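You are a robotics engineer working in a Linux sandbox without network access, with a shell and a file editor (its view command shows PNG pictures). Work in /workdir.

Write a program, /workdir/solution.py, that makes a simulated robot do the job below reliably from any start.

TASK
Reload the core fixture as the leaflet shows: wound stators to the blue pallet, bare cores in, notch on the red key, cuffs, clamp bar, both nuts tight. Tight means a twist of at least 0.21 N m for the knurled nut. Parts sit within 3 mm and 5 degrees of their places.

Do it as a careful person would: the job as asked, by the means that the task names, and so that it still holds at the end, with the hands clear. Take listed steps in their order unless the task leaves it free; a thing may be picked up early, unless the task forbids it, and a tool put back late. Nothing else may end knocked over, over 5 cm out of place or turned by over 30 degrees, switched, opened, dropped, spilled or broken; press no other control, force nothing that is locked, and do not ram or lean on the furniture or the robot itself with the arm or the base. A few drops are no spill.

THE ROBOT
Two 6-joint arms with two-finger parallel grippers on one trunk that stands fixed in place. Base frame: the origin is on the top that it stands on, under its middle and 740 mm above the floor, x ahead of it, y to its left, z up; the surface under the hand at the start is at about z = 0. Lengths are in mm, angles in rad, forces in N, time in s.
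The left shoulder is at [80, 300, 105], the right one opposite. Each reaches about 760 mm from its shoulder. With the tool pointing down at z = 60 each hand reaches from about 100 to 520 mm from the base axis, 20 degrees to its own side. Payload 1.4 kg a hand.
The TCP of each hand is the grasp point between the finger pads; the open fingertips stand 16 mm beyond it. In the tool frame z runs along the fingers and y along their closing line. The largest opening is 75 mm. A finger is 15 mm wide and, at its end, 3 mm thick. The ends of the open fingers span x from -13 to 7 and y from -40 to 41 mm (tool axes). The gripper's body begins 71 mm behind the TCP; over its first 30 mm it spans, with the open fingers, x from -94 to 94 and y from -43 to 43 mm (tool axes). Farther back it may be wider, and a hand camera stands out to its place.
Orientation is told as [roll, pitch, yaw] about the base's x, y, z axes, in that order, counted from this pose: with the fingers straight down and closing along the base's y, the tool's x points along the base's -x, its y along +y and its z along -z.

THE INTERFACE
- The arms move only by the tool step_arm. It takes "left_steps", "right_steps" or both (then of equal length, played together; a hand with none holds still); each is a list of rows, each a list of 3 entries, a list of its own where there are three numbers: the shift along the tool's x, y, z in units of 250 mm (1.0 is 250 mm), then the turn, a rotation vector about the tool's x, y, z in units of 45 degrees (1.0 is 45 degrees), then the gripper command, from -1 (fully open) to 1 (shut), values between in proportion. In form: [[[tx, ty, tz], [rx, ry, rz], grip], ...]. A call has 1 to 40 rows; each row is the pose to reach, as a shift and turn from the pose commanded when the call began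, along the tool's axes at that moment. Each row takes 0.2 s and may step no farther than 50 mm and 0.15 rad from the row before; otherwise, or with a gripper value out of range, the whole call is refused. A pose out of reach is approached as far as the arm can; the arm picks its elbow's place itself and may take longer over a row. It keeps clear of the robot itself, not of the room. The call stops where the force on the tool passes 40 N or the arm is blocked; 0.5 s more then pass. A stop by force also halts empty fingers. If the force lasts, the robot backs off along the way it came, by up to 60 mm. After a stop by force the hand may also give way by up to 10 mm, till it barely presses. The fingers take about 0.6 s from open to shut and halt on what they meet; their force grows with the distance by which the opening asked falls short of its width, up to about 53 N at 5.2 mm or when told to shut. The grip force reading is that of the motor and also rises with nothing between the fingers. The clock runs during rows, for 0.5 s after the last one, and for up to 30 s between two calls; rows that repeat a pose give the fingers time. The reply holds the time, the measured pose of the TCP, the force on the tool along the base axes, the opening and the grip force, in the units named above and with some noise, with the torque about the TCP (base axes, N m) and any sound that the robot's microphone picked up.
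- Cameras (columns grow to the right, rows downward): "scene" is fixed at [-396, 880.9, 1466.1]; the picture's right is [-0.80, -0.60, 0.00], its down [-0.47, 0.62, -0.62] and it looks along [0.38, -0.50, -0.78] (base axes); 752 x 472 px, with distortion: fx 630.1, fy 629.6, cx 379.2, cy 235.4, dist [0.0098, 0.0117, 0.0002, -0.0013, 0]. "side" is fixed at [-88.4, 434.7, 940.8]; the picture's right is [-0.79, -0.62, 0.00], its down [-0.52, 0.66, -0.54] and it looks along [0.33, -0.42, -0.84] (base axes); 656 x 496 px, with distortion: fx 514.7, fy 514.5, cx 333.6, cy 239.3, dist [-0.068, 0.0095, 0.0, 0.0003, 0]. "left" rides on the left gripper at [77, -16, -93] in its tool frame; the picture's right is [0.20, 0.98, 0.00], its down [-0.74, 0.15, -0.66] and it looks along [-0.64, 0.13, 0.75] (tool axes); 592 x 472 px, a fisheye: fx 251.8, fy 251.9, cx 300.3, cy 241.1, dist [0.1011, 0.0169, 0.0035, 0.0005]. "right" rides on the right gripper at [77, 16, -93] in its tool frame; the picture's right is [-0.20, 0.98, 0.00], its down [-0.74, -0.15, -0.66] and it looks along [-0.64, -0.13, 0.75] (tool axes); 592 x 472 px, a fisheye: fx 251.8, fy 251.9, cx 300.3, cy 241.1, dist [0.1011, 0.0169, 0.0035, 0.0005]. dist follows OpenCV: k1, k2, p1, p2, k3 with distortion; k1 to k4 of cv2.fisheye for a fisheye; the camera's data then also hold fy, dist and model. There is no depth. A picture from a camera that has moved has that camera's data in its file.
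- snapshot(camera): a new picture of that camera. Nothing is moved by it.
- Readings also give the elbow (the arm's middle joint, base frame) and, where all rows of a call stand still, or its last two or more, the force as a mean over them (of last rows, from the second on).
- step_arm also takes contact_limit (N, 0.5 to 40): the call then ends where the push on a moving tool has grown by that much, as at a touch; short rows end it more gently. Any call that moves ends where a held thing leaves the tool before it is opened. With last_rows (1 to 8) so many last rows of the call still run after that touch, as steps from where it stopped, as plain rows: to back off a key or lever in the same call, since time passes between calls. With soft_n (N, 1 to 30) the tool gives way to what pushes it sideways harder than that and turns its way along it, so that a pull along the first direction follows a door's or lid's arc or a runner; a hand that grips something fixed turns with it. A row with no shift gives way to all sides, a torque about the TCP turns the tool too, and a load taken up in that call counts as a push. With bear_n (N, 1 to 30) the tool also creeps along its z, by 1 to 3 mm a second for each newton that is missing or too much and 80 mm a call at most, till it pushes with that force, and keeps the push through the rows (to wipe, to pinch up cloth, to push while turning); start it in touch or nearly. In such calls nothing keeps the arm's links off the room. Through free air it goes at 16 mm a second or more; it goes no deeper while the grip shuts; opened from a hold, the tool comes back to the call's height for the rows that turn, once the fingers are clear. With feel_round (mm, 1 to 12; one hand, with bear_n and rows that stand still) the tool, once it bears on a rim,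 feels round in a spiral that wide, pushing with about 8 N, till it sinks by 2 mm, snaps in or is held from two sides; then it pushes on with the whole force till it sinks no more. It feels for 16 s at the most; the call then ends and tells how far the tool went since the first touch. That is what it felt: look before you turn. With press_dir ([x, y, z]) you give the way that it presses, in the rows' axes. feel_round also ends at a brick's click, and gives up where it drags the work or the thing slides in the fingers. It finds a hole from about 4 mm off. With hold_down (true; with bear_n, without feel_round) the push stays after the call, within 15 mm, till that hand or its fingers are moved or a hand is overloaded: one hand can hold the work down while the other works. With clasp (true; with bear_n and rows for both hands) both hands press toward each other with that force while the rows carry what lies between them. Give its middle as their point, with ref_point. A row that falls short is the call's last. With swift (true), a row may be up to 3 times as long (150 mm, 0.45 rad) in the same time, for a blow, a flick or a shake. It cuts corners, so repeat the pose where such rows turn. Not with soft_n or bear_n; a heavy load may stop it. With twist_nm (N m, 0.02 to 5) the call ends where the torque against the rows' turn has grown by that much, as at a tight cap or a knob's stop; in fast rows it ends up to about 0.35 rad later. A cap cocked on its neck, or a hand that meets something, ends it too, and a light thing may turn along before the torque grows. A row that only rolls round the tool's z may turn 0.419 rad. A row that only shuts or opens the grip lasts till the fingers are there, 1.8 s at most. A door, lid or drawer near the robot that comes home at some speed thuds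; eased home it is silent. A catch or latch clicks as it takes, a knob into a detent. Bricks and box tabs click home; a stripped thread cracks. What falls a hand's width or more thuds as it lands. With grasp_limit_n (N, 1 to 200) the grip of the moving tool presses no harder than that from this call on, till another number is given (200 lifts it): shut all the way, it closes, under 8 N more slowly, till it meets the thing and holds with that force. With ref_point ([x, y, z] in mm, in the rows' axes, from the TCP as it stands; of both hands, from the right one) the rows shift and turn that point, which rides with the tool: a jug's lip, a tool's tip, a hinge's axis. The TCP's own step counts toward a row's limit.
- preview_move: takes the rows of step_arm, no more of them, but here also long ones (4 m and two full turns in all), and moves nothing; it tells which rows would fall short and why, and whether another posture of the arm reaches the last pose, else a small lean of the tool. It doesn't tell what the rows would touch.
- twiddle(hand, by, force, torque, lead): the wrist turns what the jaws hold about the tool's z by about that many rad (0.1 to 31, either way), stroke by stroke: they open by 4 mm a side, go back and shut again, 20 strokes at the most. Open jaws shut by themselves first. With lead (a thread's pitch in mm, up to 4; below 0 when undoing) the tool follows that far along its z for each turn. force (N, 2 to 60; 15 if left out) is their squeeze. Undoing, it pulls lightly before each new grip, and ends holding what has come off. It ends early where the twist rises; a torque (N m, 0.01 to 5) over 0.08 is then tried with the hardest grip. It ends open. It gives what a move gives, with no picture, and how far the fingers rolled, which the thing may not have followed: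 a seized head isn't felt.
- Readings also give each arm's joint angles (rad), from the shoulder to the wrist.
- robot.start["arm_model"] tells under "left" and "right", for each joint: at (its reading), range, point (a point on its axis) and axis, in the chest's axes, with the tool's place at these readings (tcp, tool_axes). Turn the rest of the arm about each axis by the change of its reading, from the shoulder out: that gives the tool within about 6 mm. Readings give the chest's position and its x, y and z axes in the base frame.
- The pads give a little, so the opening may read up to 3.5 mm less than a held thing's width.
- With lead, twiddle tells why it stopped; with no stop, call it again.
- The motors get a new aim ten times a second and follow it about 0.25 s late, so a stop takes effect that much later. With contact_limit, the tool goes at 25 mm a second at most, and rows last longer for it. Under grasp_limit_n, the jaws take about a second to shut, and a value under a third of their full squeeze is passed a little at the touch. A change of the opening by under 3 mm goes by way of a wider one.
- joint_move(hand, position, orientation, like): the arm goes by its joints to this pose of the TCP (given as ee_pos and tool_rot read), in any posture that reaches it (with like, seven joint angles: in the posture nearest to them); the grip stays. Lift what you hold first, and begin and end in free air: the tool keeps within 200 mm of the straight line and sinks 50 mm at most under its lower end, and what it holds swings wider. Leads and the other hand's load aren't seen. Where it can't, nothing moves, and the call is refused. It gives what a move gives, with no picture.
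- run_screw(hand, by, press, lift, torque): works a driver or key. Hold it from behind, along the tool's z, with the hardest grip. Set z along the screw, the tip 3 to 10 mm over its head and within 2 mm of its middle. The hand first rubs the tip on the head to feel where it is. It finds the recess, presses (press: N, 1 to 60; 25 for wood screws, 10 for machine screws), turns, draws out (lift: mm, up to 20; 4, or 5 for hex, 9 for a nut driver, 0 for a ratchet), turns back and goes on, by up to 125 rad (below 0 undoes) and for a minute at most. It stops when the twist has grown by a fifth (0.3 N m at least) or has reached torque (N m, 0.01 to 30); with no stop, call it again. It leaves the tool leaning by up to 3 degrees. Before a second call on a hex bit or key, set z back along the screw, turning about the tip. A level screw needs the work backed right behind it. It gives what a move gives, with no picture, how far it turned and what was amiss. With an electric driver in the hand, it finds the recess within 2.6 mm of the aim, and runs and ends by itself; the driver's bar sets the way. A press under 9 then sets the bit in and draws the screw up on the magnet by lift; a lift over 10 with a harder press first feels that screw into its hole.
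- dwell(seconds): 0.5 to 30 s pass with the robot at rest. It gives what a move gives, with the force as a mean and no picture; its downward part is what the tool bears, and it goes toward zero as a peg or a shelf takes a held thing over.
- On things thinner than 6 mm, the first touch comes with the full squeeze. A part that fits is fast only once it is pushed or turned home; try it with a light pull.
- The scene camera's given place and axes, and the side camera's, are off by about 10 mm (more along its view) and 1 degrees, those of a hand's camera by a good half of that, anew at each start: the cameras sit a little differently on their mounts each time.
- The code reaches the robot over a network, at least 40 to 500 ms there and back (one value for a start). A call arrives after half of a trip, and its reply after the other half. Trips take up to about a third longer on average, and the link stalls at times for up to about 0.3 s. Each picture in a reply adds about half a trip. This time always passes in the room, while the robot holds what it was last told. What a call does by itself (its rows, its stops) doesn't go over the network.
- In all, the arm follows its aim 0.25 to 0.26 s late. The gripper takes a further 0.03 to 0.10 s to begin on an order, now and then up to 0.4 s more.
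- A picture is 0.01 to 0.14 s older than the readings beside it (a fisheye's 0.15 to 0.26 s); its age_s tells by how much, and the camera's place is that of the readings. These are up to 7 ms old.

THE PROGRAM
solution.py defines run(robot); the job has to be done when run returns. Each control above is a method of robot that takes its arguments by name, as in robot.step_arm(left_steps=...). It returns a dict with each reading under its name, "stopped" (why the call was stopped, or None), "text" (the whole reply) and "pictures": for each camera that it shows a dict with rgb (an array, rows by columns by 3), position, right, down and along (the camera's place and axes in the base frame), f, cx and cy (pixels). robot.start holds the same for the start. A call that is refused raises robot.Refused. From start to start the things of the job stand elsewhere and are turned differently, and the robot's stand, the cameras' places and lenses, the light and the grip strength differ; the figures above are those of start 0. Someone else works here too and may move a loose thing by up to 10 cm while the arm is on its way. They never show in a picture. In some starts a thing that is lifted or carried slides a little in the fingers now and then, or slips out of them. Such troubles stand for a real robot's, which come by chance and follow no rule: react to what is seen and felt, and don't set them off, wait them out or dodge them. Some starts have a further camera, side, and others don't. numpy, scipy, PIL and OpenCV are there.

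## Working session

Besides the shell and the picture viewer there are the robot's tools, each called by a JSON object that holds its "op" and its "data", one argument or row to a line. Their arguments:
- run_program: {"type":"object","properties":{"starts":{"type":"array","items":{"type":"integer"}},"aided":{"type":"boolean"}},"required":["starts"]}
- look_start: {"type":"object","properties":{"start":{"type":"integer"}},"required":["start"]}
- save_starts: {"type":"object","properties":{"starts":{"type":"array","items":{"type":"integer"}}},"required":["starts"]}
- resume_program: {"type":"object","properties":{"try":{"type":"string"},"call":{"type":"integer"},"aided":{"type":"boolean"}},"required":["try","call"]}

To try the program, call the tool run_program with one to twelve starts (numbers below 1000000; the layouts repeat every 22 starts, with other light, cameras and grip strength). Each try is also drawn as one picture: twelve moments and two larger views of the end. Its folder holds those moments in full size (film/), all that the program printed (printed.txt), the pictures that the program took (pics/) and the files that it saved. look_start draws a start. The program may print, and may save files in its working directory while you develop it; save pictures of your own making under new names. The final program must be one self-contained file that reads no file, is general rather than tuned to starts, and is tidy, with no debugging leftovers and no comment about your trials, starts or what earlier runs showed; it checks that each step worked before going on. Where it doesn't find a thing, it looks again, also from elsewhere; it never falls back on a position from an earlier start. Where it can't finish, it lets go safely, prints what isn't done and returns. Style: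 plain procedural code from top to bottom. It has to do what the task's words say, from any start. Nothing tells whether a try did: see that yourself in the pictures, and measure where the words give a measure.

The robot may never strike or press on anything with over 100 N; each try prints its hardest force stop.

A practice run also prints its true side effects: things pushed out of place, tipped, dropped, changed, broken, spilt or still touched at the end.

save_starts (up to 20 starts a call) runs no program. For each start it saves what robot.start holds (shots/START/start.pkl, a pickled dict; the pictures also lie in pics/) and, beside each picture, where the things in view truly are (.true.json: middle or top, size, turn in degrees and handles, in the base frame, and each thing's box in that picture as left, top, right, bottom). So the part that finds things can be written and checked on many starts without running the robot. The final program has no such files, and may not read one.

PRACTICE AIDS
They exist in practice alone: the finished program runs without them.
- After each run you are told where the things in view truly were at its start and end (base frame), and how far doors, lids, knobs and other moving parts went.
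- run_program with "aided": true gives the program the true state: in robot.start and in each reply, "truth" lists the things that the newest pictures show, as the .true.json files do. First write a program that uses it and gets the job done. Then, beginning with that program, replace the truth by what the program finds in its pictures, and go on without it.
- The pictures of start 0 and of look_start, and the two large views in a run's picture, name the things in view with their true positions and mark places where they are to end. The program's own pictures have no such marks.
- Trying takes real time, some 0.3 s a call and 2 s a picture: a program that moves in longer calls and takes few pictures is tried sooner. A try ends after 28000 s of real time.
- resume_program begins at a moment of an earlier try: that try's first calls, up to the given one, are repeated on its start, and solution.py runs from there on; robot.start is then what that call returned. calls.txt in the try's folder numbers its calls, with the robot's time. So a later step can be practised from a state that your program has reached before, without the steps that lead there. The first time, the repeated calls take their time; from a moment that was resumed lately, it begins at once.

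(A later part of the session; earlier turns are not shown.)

View /workdir/w/a.png

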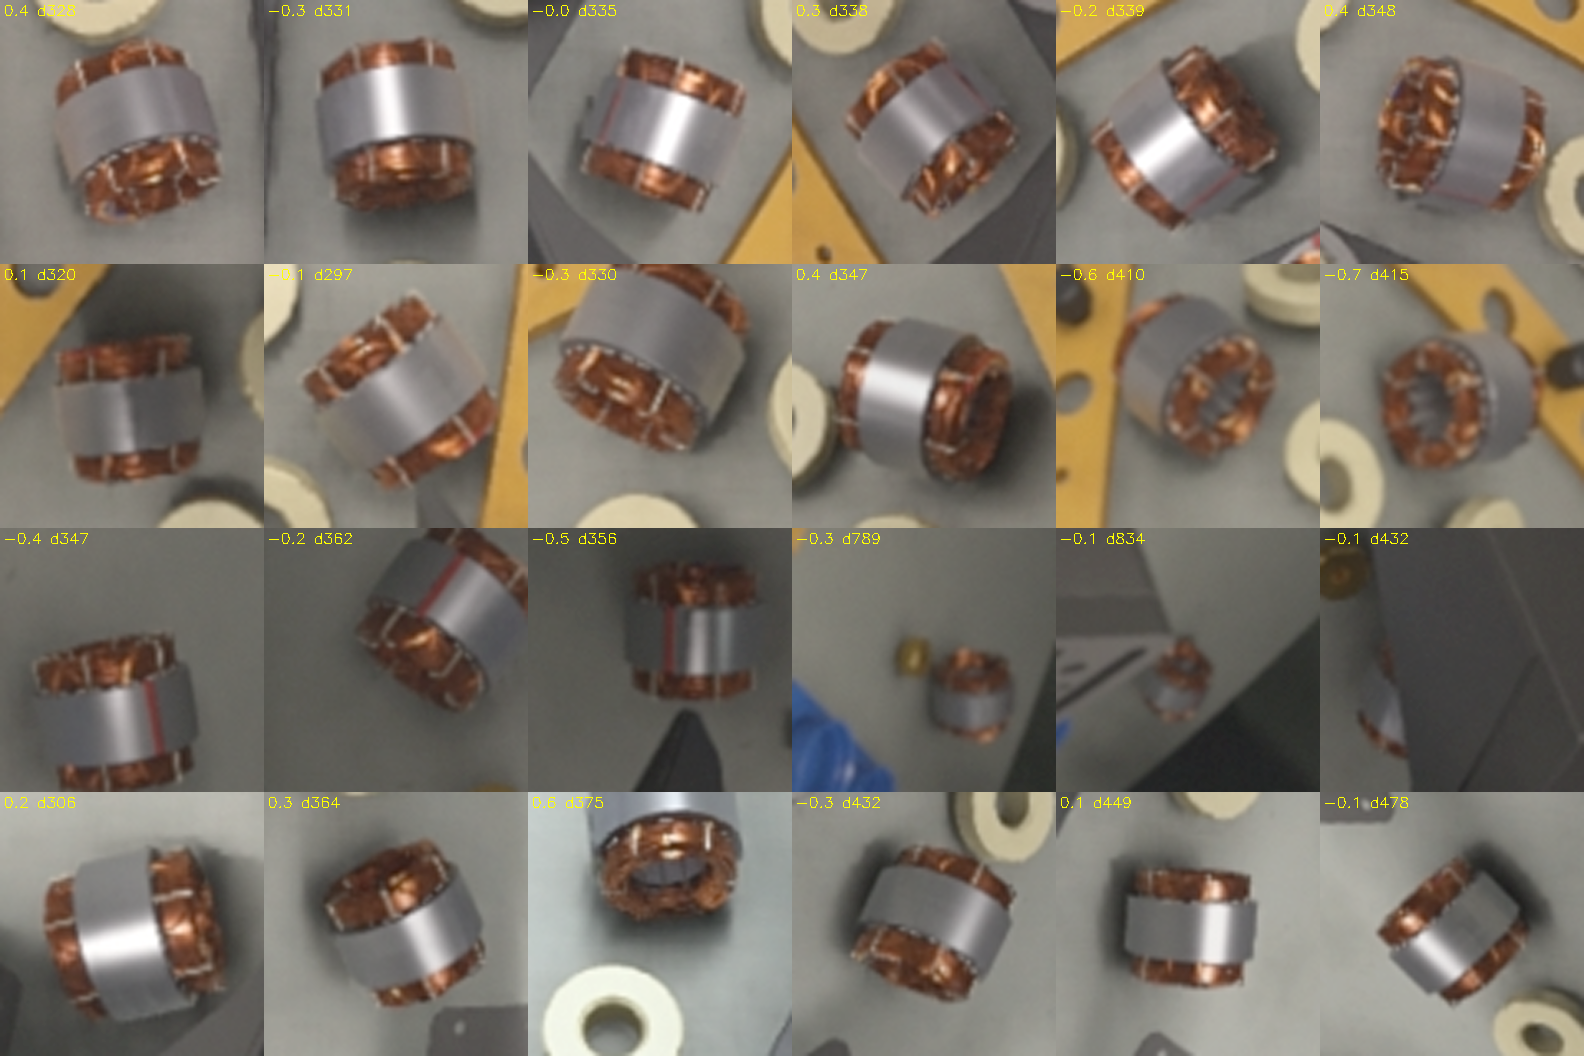

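```bash
cd /workdir; ls; ls src w runs; wc -l src/*.py; cat src/a_geom.py src/b_models.py
```

```text
pics
runs
shots
solution.py
src
start0
w
runs:
003_start0
004_start15
005_start0
005_start1
005_start12
006_start0
006_start2
006_start3
006_start4
007_start112
007_start115
007_start117
007_start118
007_start124
007_start125
007_start126
007_start129
008_start0
008_start22
009_start0
009_start22
010_start0
010_start22
011_start0
011_start21
012_start0
012_start21
013_start0
013_start1
013_start22

src:
a_geom.py
b_models.py
c_vision.py
d_calib.py
e_parts.py
f_motion.py
g_plan.py
h_task.py

w:
005_start0.poses
005_start1.poses
005_start12.poses
__pycache__
a.png
b.png
ba.py
ba0.pkl
ba2.py
ba3.py
build.py
cal0.pkl
cal0.py
cal1.py
cam.py
dev.py
devsol.py
f0.py
f1.py
fake.py
geo.py
k0.py
kin.py
map112.pkl
map115.pkl
map117.pkl
map118.pkl
map124.pkl
map125.pkl
map126.pkl
map129.pkl
mont.py
mot.py
scene0.png
scene1.png
scene2.png
scene3.png
selfc.pkl
side0.png
side1.png
side2.png
side3.png
sol.py
surv.py
t1.py
t10.py
t11.py
t12.py
t13.py
t14.py
t14b.py
t15.py
t16.py
t17.py
t18.py
t19.py
t2.py
t20.py
t21.py
t3.py
t4.py
t5.py
t6.py
t7.py
t8.py
t9.py
truth.py
vis.py
wrap.py
  131 src/a_geom.py
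   98 src/b_models.py
  176 src/c_vision.py
  146 src/d_calib.py
  364 src/e_parts.py
  230 src/f_motion.py
  142 src/g_plan.py
  151 src/h_task.py
 1438 total
"""Reloads the core fixture: stators to the pallet, then cores, cuffs, clamp bar and nuts.

The hand cameras first calibrate the arms against the fixture and find the parts. Each part is
then looked at again, gripped, measured in the hand, steered over its place and checked there.
Lengths are in mm and angles in rad. A pose is a pair (position, rotation matrix).
"""
import cv2
import numpy as np
from scipy.optimize import linear_sum_assignment
from scipy.spatial.transform import Rotation

# ---------------------------------------------------------------- geometry and kinematics

HANDS = ("right", "left")
SIDE = {"right": -1.0, "left": 1.0}
UP = np.array([0.0, 0.0, 1.0])
TOOL_DOWN = np.diag([-1.0, 1.0, -1.0])
WRIST = np.array([-44.0, 0.0, -166.3])
JOINT_LOW = np.array([-2.58, -1.535, 0.035, -1.535, 0.035, -2.059])
JOINT_HIGH = np.array([3.019, 2.059, 3.054, 1.535, 3.106, 2.059])


def norm(v):
    return np.sqrt((v * v).sum(-1))


def unit(v):
    return v / (norm(v)[..., None] + 1e-9)


def cross(a, b):
    return a[..., [1, 2, 0]] * b[..., [2, 0, 1]] - a[..., [2, 0, 1]] * b[..., [1, 2, 0]]


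def turn(axis, angle):
    """Rotation matrices about the axis numbered 0, 1 or 2."""
    i, j = (axis + 1) % 3, (axis + 2) % 3
    rot = np.zeros(np.shape(angle) + (3, 3))
    rot[..., axis, axis] = 1
    rot[..., i, i] = rot[..., j, j] = np.cos(angle)
    rot[..., j, i] = np.sin(angle)
    rot[..., i, j] = -np.sin(angle)
    return rot


def from_vector(vector):
    return Rotation.from_rotvec(vector).as_matrix()


def to_vector(rot):
    return Rotation.from_matrix(rot).as_rotvec()


def compose(a, b):
    return a[0] + (a[1] @ b[0][..., None])[..., 0], a[1] @ b[1]


def invert(pose):
    rot = np.swapaxes(pose[1], -1, -2)
    return -(rot @ pose[0][..., None])[..., 0], rot


def carry(pose, points):
    """Points given in a pose's frame, in the frame that the pose is given in."""
    return pose[0][..., None, :] + points @ np.swapaxes(pose[1], -1, -2)


def nudge(pose, step):
    """A pose shifted by step[:3] and turned about its own origin by step[3:]."""
    return pose[0] + step[..., :3], from_vector(step[..., 3:]) @ pose[1]


def lever(arm):
    """Maps a small shift and turn of a body to that of its point at the end of the arm."""
    matrix = np.eye(6)
    matrix[:3, 3:] = cross(np.eye(3), arm).T
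    return matrix


def tilt_of(pose):
    return np.arccos(np.clip(pose[1][..., 2, 2], -1, 1))


def heading_of(pose):
    return np.arctan2(pose[1][..., 1, 0], pose[1][..., 0, 0])


def forward(hand, q):
    """The tool's pose at one or many sets of joint angles, and a point and the axis of each joint."""
    side = SIDE[hand]
    swing = turn(2, -side * q[..., 0])
    upper = swing @ turn(1, q[..., 1])
    fore = upper @ turn(1, q[..., 2] - np.pi / 2)
    bend = fore @ turn(1, q[..., 3] - np.pi / 2)
    lean = bend @ turn(0, side * (q[..., 4] - np.pi / 2))
    rot = lean @ turn(2, side * q[..., 5]) @ TOOL_DOWN
    base = [60.0, 300 * side, 0] + 105 * swing[..., 2]
    shoulder = base + 20 * swing[..., 0]
    elbow = shoulder + 264 * upper[..., 2]
    knuckle = elbow + 245 * fore[..., 0] + 60 * fore[..., 2]
    wrist = knuckle - 74 * bend[..., 2]
    points = np.stack([base, shoulder, elbow, knuckle, wrist, wrist], -2)
    axes = np.stack([-side * swing[..., 2], *[swing[..., 1]] * 3, side * bend[..., 0], side * lean[..., 2]], -2)
    return (wrist - rot @ WRIST, rot), points, axes


def inverse(hand, pose):
    """Joint angles for one or many tool poses; NaN where the arm is too short."""
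    side = SIDE[hand]
    wrist = pose[0] + pose[1] @ WRIST - [60, 300 * side, 105]
    swing = np.arctan2(wrist[..., 1], wrist[..., 0])
    rot = turn(2, -swing) @ pose[1] @ TOOL_DOWN
    bend = np.arctan2(rot[..., 0, 2], rot[..., 2, 2])
    lean = -np.arcsin(np.clip(rot[..., 1, 2], -1, 1))
    roll = np.arctan2(rot[..., 1, 0], rot[..., 1, 1])
    out = norm(wrist[..., :2]) - 20 + 74 * np.sin(bend)
    up = wrist[..., 2] + 74 * np.cos(bend)
    upper, fore, span = 264.0, np.hypot(245, 60), np.hypot(out, up)
    with np.errstate(invalid="ignore"):
        shoulder = np.arctan2(out, up) - np.arccos((upper**2 + span**2 - fore**2) / (2 * upper * span))
        elbow = np.arccos((span**2 - upper**2 - fore**2) / (2 * upper * fore)) + np.arctan2(60, 245)
    return np.stack([-side * swing, shoulder, elbow, bend + np.pi - shoulder - elbow,
                     np.pi / 2 + side * lean, side * roll], -1)


def joint_room(q):
    """How far the joints are from their limits and the elbow from being straight."""
    room = np.minimum(q - JOINT_LOW, JOINT_HIGH - q).min(-1)
    return np.nan_to_num(np.minimum(room, q[..., 2] - 0.45), nan=-1.0)


# ---------------------------------------------------------------- shapes

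def circle(radius, z, x=0.0, y=0.0, spacing=3.5):
    """Points on a level circle, each with its tangent."""
    angle = np.linspace(0, 2 * np.pi, max(12, 2 * int(np.pi * radius / spacing)), endpoint=False)
    cos, sin, zero = np.cos(angle), np.sin(angle), 0 * angle
    return np.stack([x + radius * cos, y + radius * sin, z + zero, -sin, cos, zero], 1)


def path(corners, spacing=6.0):
    """Points along a chain of straight lines, each with its tangent."""
    rows = []
    for a, b in zip(np.array(corners[:-1], float), np.array(corners[1:], float)):
        count = max(2, int(norm(b - a) / spacing))
        rows += [[*(a + (b - a) * (k + 0.5) / count), *unit(b - a)] for k in range(count)]
    return np.array(rows)


def rectangle(half_x, half_y, z, spacing=6.0):
    return path([(half_x * i, half_y * j, z) for i, j in ((1, 1), (-1, 1), (-1, -1), (1, -1), (1, 1))], spacing)


def tube(outer, low, high, inner=0.0, x=0.0, y=0.0):
    """A solid as its middle, its half sizes and its outer and inner radius."""
    return [x, y, (low + high) / 2, 0, 0, (high - low) / 2, outer, inner]


def box(half_x, half_y, low, high, x=0.0, y=0.0):
    return [x, y, (low + high) / 2, half_x, half_y, (high - low) / 2, 0, 0]


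NESTS = np.array([[0.0, y, 0.0] for y in (-126, -42, 42, 126)])
STUDS = np.array([[0.0, y, 0.0] for y in (-84, 84)])
POCKETS = np.array([[x, y, 0.0] for x in (39, -39) for y in (-39, 39)])

SHAPES = {
    "fixture": dict(
        edges=np.vstack([circle(r, z, y=y) for _, y, _ in NESTS for r, z in ((35.75, 37.6), (25.6, 10), (25.6, 28.9))]
                        + [rectangle(45, 174.7, 10)]),
        probes=np.vstack([circle(35.75, 37.6, y=y, spacing=16) for _, y, _ in NESTS] + [rectangle(45, 174.7, 10, 45)]),
        solids=[box(45, 175, 0, 10)]
        + [tube(*size, y=y) for _, y, _ in NESTS for size in ((32, 10, 30, 25.6), (35.75, 30, 38, 28.5))]
        + [tube(*size, y=y) for _, y, _ in STUDS for size in ((6, 10, 60), (4, 60, 82))]),
    "pallet": dict(
        edges=np.vstack([circle(r, z, x, y, 5) for x, y, _ in POCKETS for r, z in ((31.85, 27.4), (26.3, 19.6), (25.8, 7.7))]
                        + [rectangle(80.1, 80.1, 5.8)]),
        probes=np.vstack([circle(31.85, 27.4, x, y, 16) for x, y, _ in POCKETS] + [rectangle(80.1, 80.1, 5.8, 16)]),
        solids=[box(80, 80, 0, 8)]
        + [tube(*size, x, y) for x, y, _ in POCKETS for size in ((32, 8, 20, 26), (32, 20, 28, 29))]),
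    "leaflet": dict(
        probes=path([(0, 210, 200), (0, 210, 0), (0, -210, 0), (0, -210, 200)], 14),
        solids=[box(65, 212, 0, 300, x=63)]),
    "bar": dict(
        edges=np.vstack([circle(11.5, 8, y=y) for _, y, _ in NESTS] + [circle(4.5, 8, y=y) for _, y, _ in STUDS]
                        + [rectangle(22, 160, 8, 4), circle(9.5, 32)]),
        probes=np.vstack([circle(11.5, 8, y=y, spacing=9) for _, y, _ in NESTS] + [rectangle(22, 160, 8, 20)]),
        solids=[box(22, 160, 0, 8), tube(9.5, 8, 32)], colour="brass", level=8, rest=0),
    "stator": dict(
        rings=[(28, 12.5), (28, -12.5)], walls=[(28, -12.5, 12.5)],
        solids=[tube(28, -12.5, 12.5, 14.2), tube(24.5, 12.5, 23.5, 15.5), tube(24.5, -23.5, -12.5, 15.5)],
        painted=slice(1, 3), colour="copper", level=38, rest=24.5),
    "core": dict(
        rings=[(28, 12.5), (24, 12.5), (14.2, 12.5), (28, -12.5)], walls=[(28, -12.5, 12.5)],
        solids=[tube(28, -12.5, 12.5, 14.2)], painted=slice(0), colour=None, level=26, rest=12.5),
    "cuff": dict(
        rings=[(25.8, 8), (11.5, 7.5), (26, -1.5), (11.5, -8.5)], walls=[(26, -1.5, 8)],
        solids=[tube(26, -1.5, 8.5, 11.5), tube(13.8, -8.5, -1.5, 11.5)],
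        painted=slice(1), colour="cream", level=16, rest=8.5),
    "nut": dict(
        rings=[(13.7, 8.7), (4.3, 9), (14, -2)], walls=[(14, -2, 8.5)],
        solids=[tube(14, -2, 9, 4), tube(8, -9, -2, 4)], painted=slice(2), colour="brass", level=16, rest=9),
}

# For each kind of part: the height of the grip on it, its width there, the fingers' opening for it,
# its weight, in how many of 36 turns it looks alike, how deep it enters its seat, and its seats.
for name, row in {"stator": (5, 56, 70, 2.5, 36, 8, "pallet", POCKETS + 32.5 * UP),
                  "core": (5, 56, 70, 2.5, 1, 8, "fixture", NESTS + 42.5 * UP),
                  "cuff": (6.5, 52, 66, 0.2, 36, 7, "fixture", NESTS + 56.5 * UP),
                  "bar": (20, 19, 40, 2.0, 2, 17, "fixture", np.array([65 * UP])),
                  "nut": (6, 28, 44, 0.4, 36, 0, "fixture", STUDS + 90 * UP)}.items():
    SHAPES[name].update(zip(("grip", "width", "opening", "weight", "alike", "entry", "stand", "seats"), row))

# The camera pole between the arms, and each arm's foot with its plate.
ROBOT_SOLIDS = [tube(58, 0, 75), tube(36, 75, 130), tube(22, 130, 900)] + [
    solid for y in (-300, 300) for solid in (tube(42, 0, 150, x=60, y=y), box(37, 101, 0, 6, 60, y))]

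# A finger as (x, distance out from its pad, z) in the tool frame: its tip part, then its root part.
FINGER_PARTS = (np.array([(8, 0, 16), (8, 2, 16), (-3, 0, 16), (-3, 2, 16), (8, 0, -13), (8, 7, -13), (-31, 0, -13),
                          (-31, 4, -13)], float),
                np.array([(8, 0, -13), (8, 7, -13), (-31, 0, -13), (-31, 4, -13), (8, 0, -62), (8, 24, -52),
                          (8, 24, -62), (-70, 0, -52), (-70, 20, -56)], float))
# The edges by which the camera's place on the gripper is found, for the finger on its side and the other.
FINGER_EDGES = ([[(7.6, 2.1, 14.9), (7.9, 6.9, -13.2), (8, 22.9, -52.4)], [(7, 0.3, 15.7), (7, 2, 15.7)],
                 [(-18, 0, 0.9), (-36.9, 1.3, -20.1), (-55.9, 2.8, -39.8)]],
                [[(8.3, 1, 14.7), (8.4, 5.8, -13), (8.4, 19.4, -46.1)], [(7.4, 21.8, -48.1), (6.9, 22.5, -62.1)],
                 [(7, 0.3, 15.7), (7, 2, 15.7)], [(-18, 0, 0.9), (-36.9, 1.3, -20.1), (-55.9, 2.8, -39.8)]])
```

```bash
cd /workdir; cat src/c_vision.py src/d_calib.py
```

```text
# ---------------------------------------------------------------- pictures

def nominal_mount(hand):
    along = unit(np.array([-0.6427, 0.1333 * SIDE[hand], 0.7544]))
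    right = np.array([0.2032 * SIDE[hand], 0.9791, 0.0])
    right = unit(right - along * (along @ right))
    return np.array([77.4, -16 * SIDE[hand], -94.0]), np.stack([right, cross(along, right), along], 1)


def project(view, local):
    """Fisheye pixels of points given in the camera's frame."""
    x, y, z = np.moveaxis(local.astype(np.float32), -1, 0)
    fx, fy, cx, cy, k1, k2, k3, k4 = view["lens"]
    radius = np.sqrt(x * x + y * y) + 1e-6
    angle = np.arctan2(radius, z)
    square = angle * angle
    scale = angle * (1 + square * (k1 + square * (k2 + square * (k3 + square * k4)))) / radius
    return np.stack([x * scale * fx + cx, y * scale * fy + cy], -1)


def pixels(view, points):
    return project(view, (points - view["pose"][0]) @ view["pose"][1])


def sample(image, where):
    flat = where.reshape(-1, 2).astype(np.float32)
    grid = np.vstack([flat, np.zeros((512 - len(flat) % 512, 2), np.float32)]).reshape(-1, 512, 2)
    values = cv2.remap(image, grid, None, cv2.INTER_LINEAR).reshape((-1,) + image.shape[2:])
    return values[:len(flat)].reshape(where.shape[:-1] + image.shape[2:]).astype(np.float32)


def make_view(picture):
    """Edge maps of a picture. An edge is a vector of its strength at twice the angle of its normal."""
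    rgb = np.array(picture["rgb"])
    rows, cols = np.ogrid[:rgb.shape[0], :rgb.shape[1]]
    lit = (np.hypot(cols - picture["cx"], rows - picture["cy"]) < 298).astype(np.uint8)
    lit[:2] = lit[-2:] = lit[:, :2] = lit[:, -2:] = 0
    smooth = cv2.GaussianBlur(rgb.astype(np.float32), (0, 0), 0.7) * np.float32(110 / np.percentile(rgb, 70))
    gx, gy = (cv2.Sobel(smooth, cv2.CV_32F, *order, scale=1 / 8) for order in ((1, 0), (0, 1)))
    size = np.sqrt((gx * gx + gy * gy).mean(2))[..., None] + 1e-3
    edge = np.dstack([(gx * gx - gy * gy).mean(2), 2 * (gx * gy).mean(2)]) / size
    return dict(rgb=rgb, lit=lit, clear=lit, edge=(edge * 64).astype(np.int16),
                flow=(cv2.GaussianBlur(edge / (size + 4), (0, 0), 2.0) * 1000).astype(np.int16),
                lens=[float(v) for v in (picture["f"], picture["fy"], picture["cx"], picture["cy"], *picture["dist"])])


def ramp(value, low, high):
    return np.clip((value - low) / (high - low), 0, 1)


def chroma(rgb):
    """Log ratios of red to green and of green to blue."""
    level = np.log(cv2.GaussianBlur(rgb.astype(np.float32), (0, 0), 0.8) + 8)
    return level[..., :2] - level[..., 1:]


def add_colours(view, bench):
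    """Maps of how much each pixel looks like each material, judged against the bench's colour."""
    red, yellow = np.moveaxis(chroma(view["rgb"]) - bench, -1, 0)
    level = cv2.blur(view["rgb"].max(2), (3, 3)).astype(np.float32)
    light = level / np.percentile(level[view["clear"] > 0], 60)
    maps = dict(
        blue=ramp(-yellow, 0.12, 0.25),
        copper=ramp(red, 0.1, 0.24) * ramp(yellow - 0.15 * red, -0.03, 0.03) * ramp(1.4 * red - yellow, -0.05, 0.1),
        brass=ramp(yellow, 0.24, 0.4) * ramp(0.65 * yellow - red, 0, 0.08) * ramp(red, -0.08, 0),
        cream=np.maximum(ramp(yellow - 0.5 * abs(red - 0.05), 0.05, 0.11) * ramp(-yellow, -0.36, -0.27)
                         * ramp(yellow - red, 0, 0.04) * ramp(light, 0.5, 0.8), 0.6 * ramp(level, 240, 252)),
        paper=ramp(red - 0.5 * abs(yellow - 0.02), 0.02, 0.05) * ramp(-red, -0.2, -0.14) * ramp(light, 0.6, 0.9),
        red=ramp(red - 2 * np.maximum(yellow, 0), 0.05, 0.45))
    view.update({name: (255 * values).astype(np.uint8) for name, values in maps.items()})


def finger_points(points, sign, width):
    return points * [1, sign, 1] + [0, sign * width / 2, 0]


def mask_gripper(view, mount):
    """Marks the pixels that the gripper itself covers as not clear."""
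    hulls = [finger_points(part, sign, view["width"]) for part in FINGER_PARTS for sign in (1, -1)]
    hulls.append(np.array([(x, y, z) for x, z in ((-94, -58), (8, -68), (8, -150)) for y in (-43, 43)], float))
    covered = np.zeros_like(view["lit"])
    for hull in hulls:
        dense = (hull[:, None, None] + (hull[None, :, None] - hull[:, None, None]) * np.linspace(0, 1, 5)[:, None])
        outline = project(view, carry(invert(mount), dense.reshape(-1, 3)))
        cv2.fillConvexPoly(covered, cv2.convexHull(outline.astype(np.int32)), 1)
    view["clear"] = view["lit"] & (1 - cv2.dilate(covered, np.ones((7, 7), np.uint8)))


def placed_edges(pose, edges):
    return carry(pose, edges[:, :3]), edges[:, 3:] @ np.swapaxes(pose[1], -1, -2)


def placed_solids(pose, solids):
    """Solids as rows of their middle, their sizes and their axes."""
    solids = np.array(solids, float)
    return np.hstack([carry(pose, solids[:, :3]), solids[:, 3:], np.tile(pose[1].ravel(), (len(solids), 1))])


def hidden(points, eye, solids, skin=0.5):
    """Which points lie behind one of the solids, seen from the eye."""
    boxes, tubes = solids[solids[:, 6] == 0], solids[solids[:, 6] > 0]
    start, ray = (np.einsum("pbi,bij->pbj", vectors - boxes[:, :3], boxes[:, 8:].reshape(-1, 3, 3))
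                  for vectors in (points[:, None], eye[None, None]))
    low, high = np.sort([(sign * (boxes[:, 3:6] - skin) - start) / (ray - start + 1e-7) for sign in (1, -1)], 0)
    boxed = (np.maximum(low.max(-1), 0) < np.minimum(high.min(-1), 1)).any(1)
    half, outer, inner, axis = tubes[:, 5] - skin, tubes[:, 6] - skin, tubes[:, 7], tubes[:, 10::3]
    start, ray = points[:, None] - tubes[:, :3], (eye - points)[:, None]
    start_z, ray_z = (start * axis).sum(-1), (ray * axis).sum(-1) + 1e-7
    low, high = np.clip(np.sort([(-half - start_z) / ray_z, (half - start_z) / ray_z], 0), 0, 1)
    a = (ray * ray).sum(-1) - ray_z**2 + 1e-9
    b = (start * ray).sum(-1) - start_z * ray_z
    c = (start * start).sum(-1) - start_z**2
    least, first, last = (c + t * (2 * b + a * t) for t in (np.clip(-b / a, low, high), low, high))
    walled = (np.maximum(first, last) > (inner + skin)**2) | (inner == 0)
    return boxed | ((high > low) & (least < outer**2) & walled).any(1)


def across(tangent):
    """What to multiply an edge vector with to get its strength along this tangent."""
    x, y = tangent[..., 0], tangent[..., 1]
    return np.stack([y * y - x * x, -2 * x * y], -1) / (x * x + y * y + 1e-12)[..., None]


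def match_edges(view, points, tangents, centre, reach):
    """Looks for the edges within some pixels of where they should be.

    Gives the normal equations for a shift and a turn about the centre, and how many points are
    in sight and how many of them lie on an edge.
    """
    spots = pixels(view, points)
    seen = sample(view["clear"], spots) > 0
    if seen.sum() < 4:
        return np.zeros((6, 6)), np.zeros(6), 0, 0.0
    points, tangents, spots = points[seen], tangents[seen], spots[seen]
    slope = (pixels(view, points[:, None] + 0.25 * np.eye(3)) - spots[:, None]) * 4
    along = (slope * tangents[..., None]).sum(1)
    normal = unit(along[:, ::-1] * [1, -1])
    steps = np.arange(-int(5 * reach) - 1, int(5 * reach) + 2) * 0.5
    edge = sample(view["edge"], spots[:, None] + steps[:, None] * normal[:, None]) / 64
    strength = np.maximum(2 * (edge * across(along)[:, None]).sum(-1) - norm(edge), 0)
    before, at, after = strength[:, :-2], strength[:, 1:-1], strength[:, 2:]
    merit = (at >= before) * (at > after) * at / (at + 5) * np.exp(-0.5 * (steps[1:-1] / reach)**2)
    best = np.arange(len(points)), merit.argmax(1)
    before, at, after = before[best], at[best], after[best]
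    offset = steps[1:-1][best[1]] + 0.25 * (before - after) / np.minimum(before - 2 * at + after, -1e-6)
    trust = (merit[best] > 0) * at**2 / (at**2 + 9)
    offset = np.where(trust > 0, offset, 0)
    weight = trust / (1 + (2 * offset / reach)**2) / reach**2
    gain = (slope * normal[:, None]).sum(-1)
    rows = np.hstack([gain, cross(points - centre, gain)])
    return (rows.T * weight) @ rows, (rows.T * weight) @ offset, len(points), (trust * np.exp(-offset**2 / 2)).sum()


def edge_merit(view, poses, probes):
    """For many poses: how well each probe lies along an edge of the picture."""
    points, tangents = placed_edges([part.astype(np.float32) for part in compose(invert(view["pose"]), poses)],
                                    probes.astype(np.float32))
    spots = project(view, points)
    merit = (sample(view["flow"], spots) * across(project(view, points + tangents) - spots)).sum(-1) / 1000
    return merit * sample(view["clear"], spots)


def evolve(merit, poses, spread, rounds, size=400):
    """The best pose found by varying the better ones less and less. The spread is a 6 x 6 factor."""
    random = np.random.default_rng(0)
    scores = np.concatenate([merit((poses[0][k:k + 2000], poses[1][k:k + 2000]))
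                             for k in range(0, len(poses[0]), 2000)])
    for k in range(rounds):
        best = np.argsort(-scores)[:max(4, int(size / 8 * 0.7**k))]
        parents = np.resize(best, size)
        young = nudge((poses[0][parents], poses[1][parents]), random.normal(size=(size, 6)) @ spread.T * 0.75**k)
        poses = [np.concatenate([old[best], new]) for old, new in zip(poses, young)]
        scores = np.concatenate([scores[best], merit(young)])
    return (poses[0][scores.argmax()], poses[1][scores.argmax()]), scores.max()


# ---------------------------------------------------------------- calibration

# One Gaussian belief holds, for each arm, the joints' offsets, their play, their passing errors
# and the camera's place on the gripper, and then where the fixture and the pallet stand.
ARM_INDEX = {"right": 0, "left": 24}
STAND_INDEX = {"fixture": 48, "pallet": 51}
PASSING_ERROR = 0.003
belief = {}


def reset_belief():
    arm_mean = np.r_[np.zeros(6), [-0.003] + [0] * 5, np.zeros(12)]
    arm_spread = np.r_[[0.035] * 6, [0.002] * 6, [PASSING_ERROR] * 6, [0.6] * 3, [0.002] * 3]
    belief["mean"] = np.r_[arm_mean, arm_mean, 245, -40, 0, 280, -330, 0]
    belief["cov"] = np.diag(np.r_[arm_spread, arm_spread, 25, 130, 0.07, 100, 200, 0.3]**2)
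    belief["joints"] = {hand: np.zeros(6) for hand in HANDS}
    belief["stands"] = ["fixture"]


def stand_pose(name):
    x, y, yaw = belief["mean"][STAND_INDEX[name]:][:3]
    return np.array([x, y, 0.0]), turn(2, yaw)


def joint_error(hand, way):
    """True less read joint angles, given the way in which each joint moved last."""
    offset, play, passing = belief["mean"][ARM_INDEX[hand]:][:18].reshape(3, 6)
    return offset + play * way + passing


def mount_pose(hand):
    return nudge(nominal_mount(hand), belief["mean"][ARM_INDEX[hand] + 18:][:6])


def aim_view(view):
    """Sets the view's tool and camera poses from its joint readings."""
    hand = view["hand"]
    view["tool"], view["points"], view["axes"] = forward(hand, view["joints"] + joint_error(hand, view["way"]))
    view["pose"] = compose(view["tool"], mount_pose(hand))


def camera_basis(view, centre):
    """How the camera shifts at the centre, and turns, for a change of each number of the belief."""
    joints = np.vstack([cross(view["axes"], centre - view["points"]).T, view["axes"].T])
    mount = lever(centre - view["pose"][0]) @ np.kron(np.eye(2), view["tool"][1])
    basis = np.zeros((6, len(belief["mean"])))
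    basis[:, ARM_INDEX[view["hand"]]:][:, :24] = np.hstack([joints, joints * view["way"], joints, mount])
    return basis


def stand_basis(view, name):
    basis = -camera_basis(view, stand_pose(name)[0])
    basis[[0, 1, 5], STAND_INDEX[name] + np.arange(3)] = 1
    return basis


def fit_mount(hand, views):
    """Finds the camera's place on the gripper from the outline of the open fingers."""
    view = dict(views[0], pose=nominal_mount(hand))
    for key in ("edge", "flow"):
        view[key] = np.mean([v[key] for v in views], 0, dtype=np.float32)
    chains = [finger_points(np.array(chain), sign, view["width"])
              for sign, finger in zip((-SIDE[hand], SIDE[hand]), FINGER_EDGES) for chain in finger]
    edges = np.vstack([path(chain, 2.0) for chain in chains])
    shifts = np.random.default_rng(0).normal(size=(4000, 3)) * 5
    (shift, _), _ = evolve(lambda poses: edge_merit(view, poses, edges[::2]).sum(1) - (poses[0]**2).sum(1) / 100,
                           (shifts, np.tile(np.eye(3), (len(shifts), 1, 1))), np.diag([1.5] * 3 + [0] * 3), 5)
    step, prior = np.r_[-shift, 0, 0, 0], np.diag(1 / np.array([6] * 3 + [0.008] * 3)**2)
    for reach in (3, 2, 2, 1.5, 1, 1, 1):
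        view["pose"] = nudge(nominal_mount(hand), step)
        info, pull, seen, hits = match_edges(view, edges[:, :3], edges[:, 3:], view["pose"][0], reach)
        step -= np.linalg.solve(info + prior, pull + prior @ step)
    belief["mean"][ARM_INDEX[hand] + 18:][:6] = step
    return hits / max(seen, 1)


def search_fixture(view, count):
    """The fixture's pose in the camera's frame, searched as widely as the belief leaves it open."""
    basis = stand_basis(view, "fixture")
    factor = np.linalg.cholesky(basis @ belief["cov"] @ basis.T + 1e-9 * np.eye(6))
    poses = nudge(stand_pose("fixture"), np.random.default_rng(0).normal(size=(count, 6)) @ factor.T * 1.2)
    pose, _ = evolve(lambda poses: edge_merit(view, poses, SHAPES["fixture"]["probes"]).sum(1), poses,
                     np.diag([3, 3, 5, 0.03, 0.03, 0.02]), 7)
    return compose(invert(view["pose"]), pose)


def localise(view, solids=np.zeros((0, 17)), search=0, keep=True):
    """Corrects the belief by the fixture and the pallet in a view. Gives how many edge points fit."""
    hand, first = view["hand"], ARM_INDEX[view["hand"]] + 12
    fade = np.ones(len(belief["mean"]))
    fade[first:first + 6] = 0.9 * np.exp(-norm(view["joints"] - belief["joints"][hand]))
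    belief["joints"][hand] = view["joints"]
    belief["mean"] = start = belief["mean"] * fade
    belief["cov"] = belief["cov"] * np.outer(fade, fade) + np.diag(1 - fade**2) * PASSING_ERROR**2
    prior = np.linalg.inv(belief["cov"])
    aim_view(view)
    found = search_fixture(view, search) if search else None
    for reach in (0, 0, 0) * bool(search) + (3, 2, 1.5, 1, 1):
        info, pull, seen, hits = prior.copy(), prior @ (start - belief["mean"]), 0, 0
        cover = np.vstack([solids] + [placed_solids(stand_pose(n), SHAPES[n]["solids"]) for n in belief["stands"]])
        for name in belief["stands"] if reach else ["fixture"]:
            pose, basis = stand_pose(name), stand_basis(view, name)
            if reach:
                points, tangents = placed_edges(pose, SHAPES[name]["edges"])
                shown = sample(view["clear"], pixels(view, points)) > 0
                shown[shown] = ~hidden(points[shown], view["pose"][0], cover)
                weight, push, count, good = match_edges(view, points[shown], tangents[shown], pose[0], reach)
                seen, hits = seen + count, hits + good
            else:
                goal = compose(view["pose"], found)
                weight = np.diag([1, 1, 0.3, 1e3, 1e4, 1e4])
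                push = weight @ np.r_[goal[0] - pose[0], to_vector(goal[1] @ pose[1].T)]
            info, pull = info + basis.T @ weight @ basis, pull + basis.T @ push
        belief["mean"] = belief["mean"] + np.linalg.solve(info, pull)
        aim_view(view)
    change = belief["mean"] - start
    view["fit"] = (seen, hits, change @ prior @ change)
    good = hits > max(25, 0.35 * seen) and change @ prior @ change < 60
    if good and keep:
        belief["cov"] = np.linalg.inv(info)
    else:
        belief["mean"] = start
        aim_view(view)
    return hits * good


def calibrate(views):
    """Calibrates both arms from the survey's views, the one that shows the fixture best first."""
    reset_belief()
    for hand in HANDS:
        own = [view for view in views if view["hand"] == hand]
        if fit_mount(hand, [view for view in own if view["width"] > 70]) < 0.6:
            return False
        for view in own:
            mask_gripper(view, mount_pose(hand))
            aim_view(view)
    for hand in HANDS:
        facing = [view for view in views if view["hand"] == hand and abs(view["tool"][0][1]) < 190]
        hits = [localise(view, search=12000, keep=False) for view in facing]
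        if max(hits) < 200 or not localise(facing[np.argmax(hits)], search=12000):
            return False
        for k in np.argsort(hits)[-2::-1]:
            localise(facing[k], search=1500)
    return True
```

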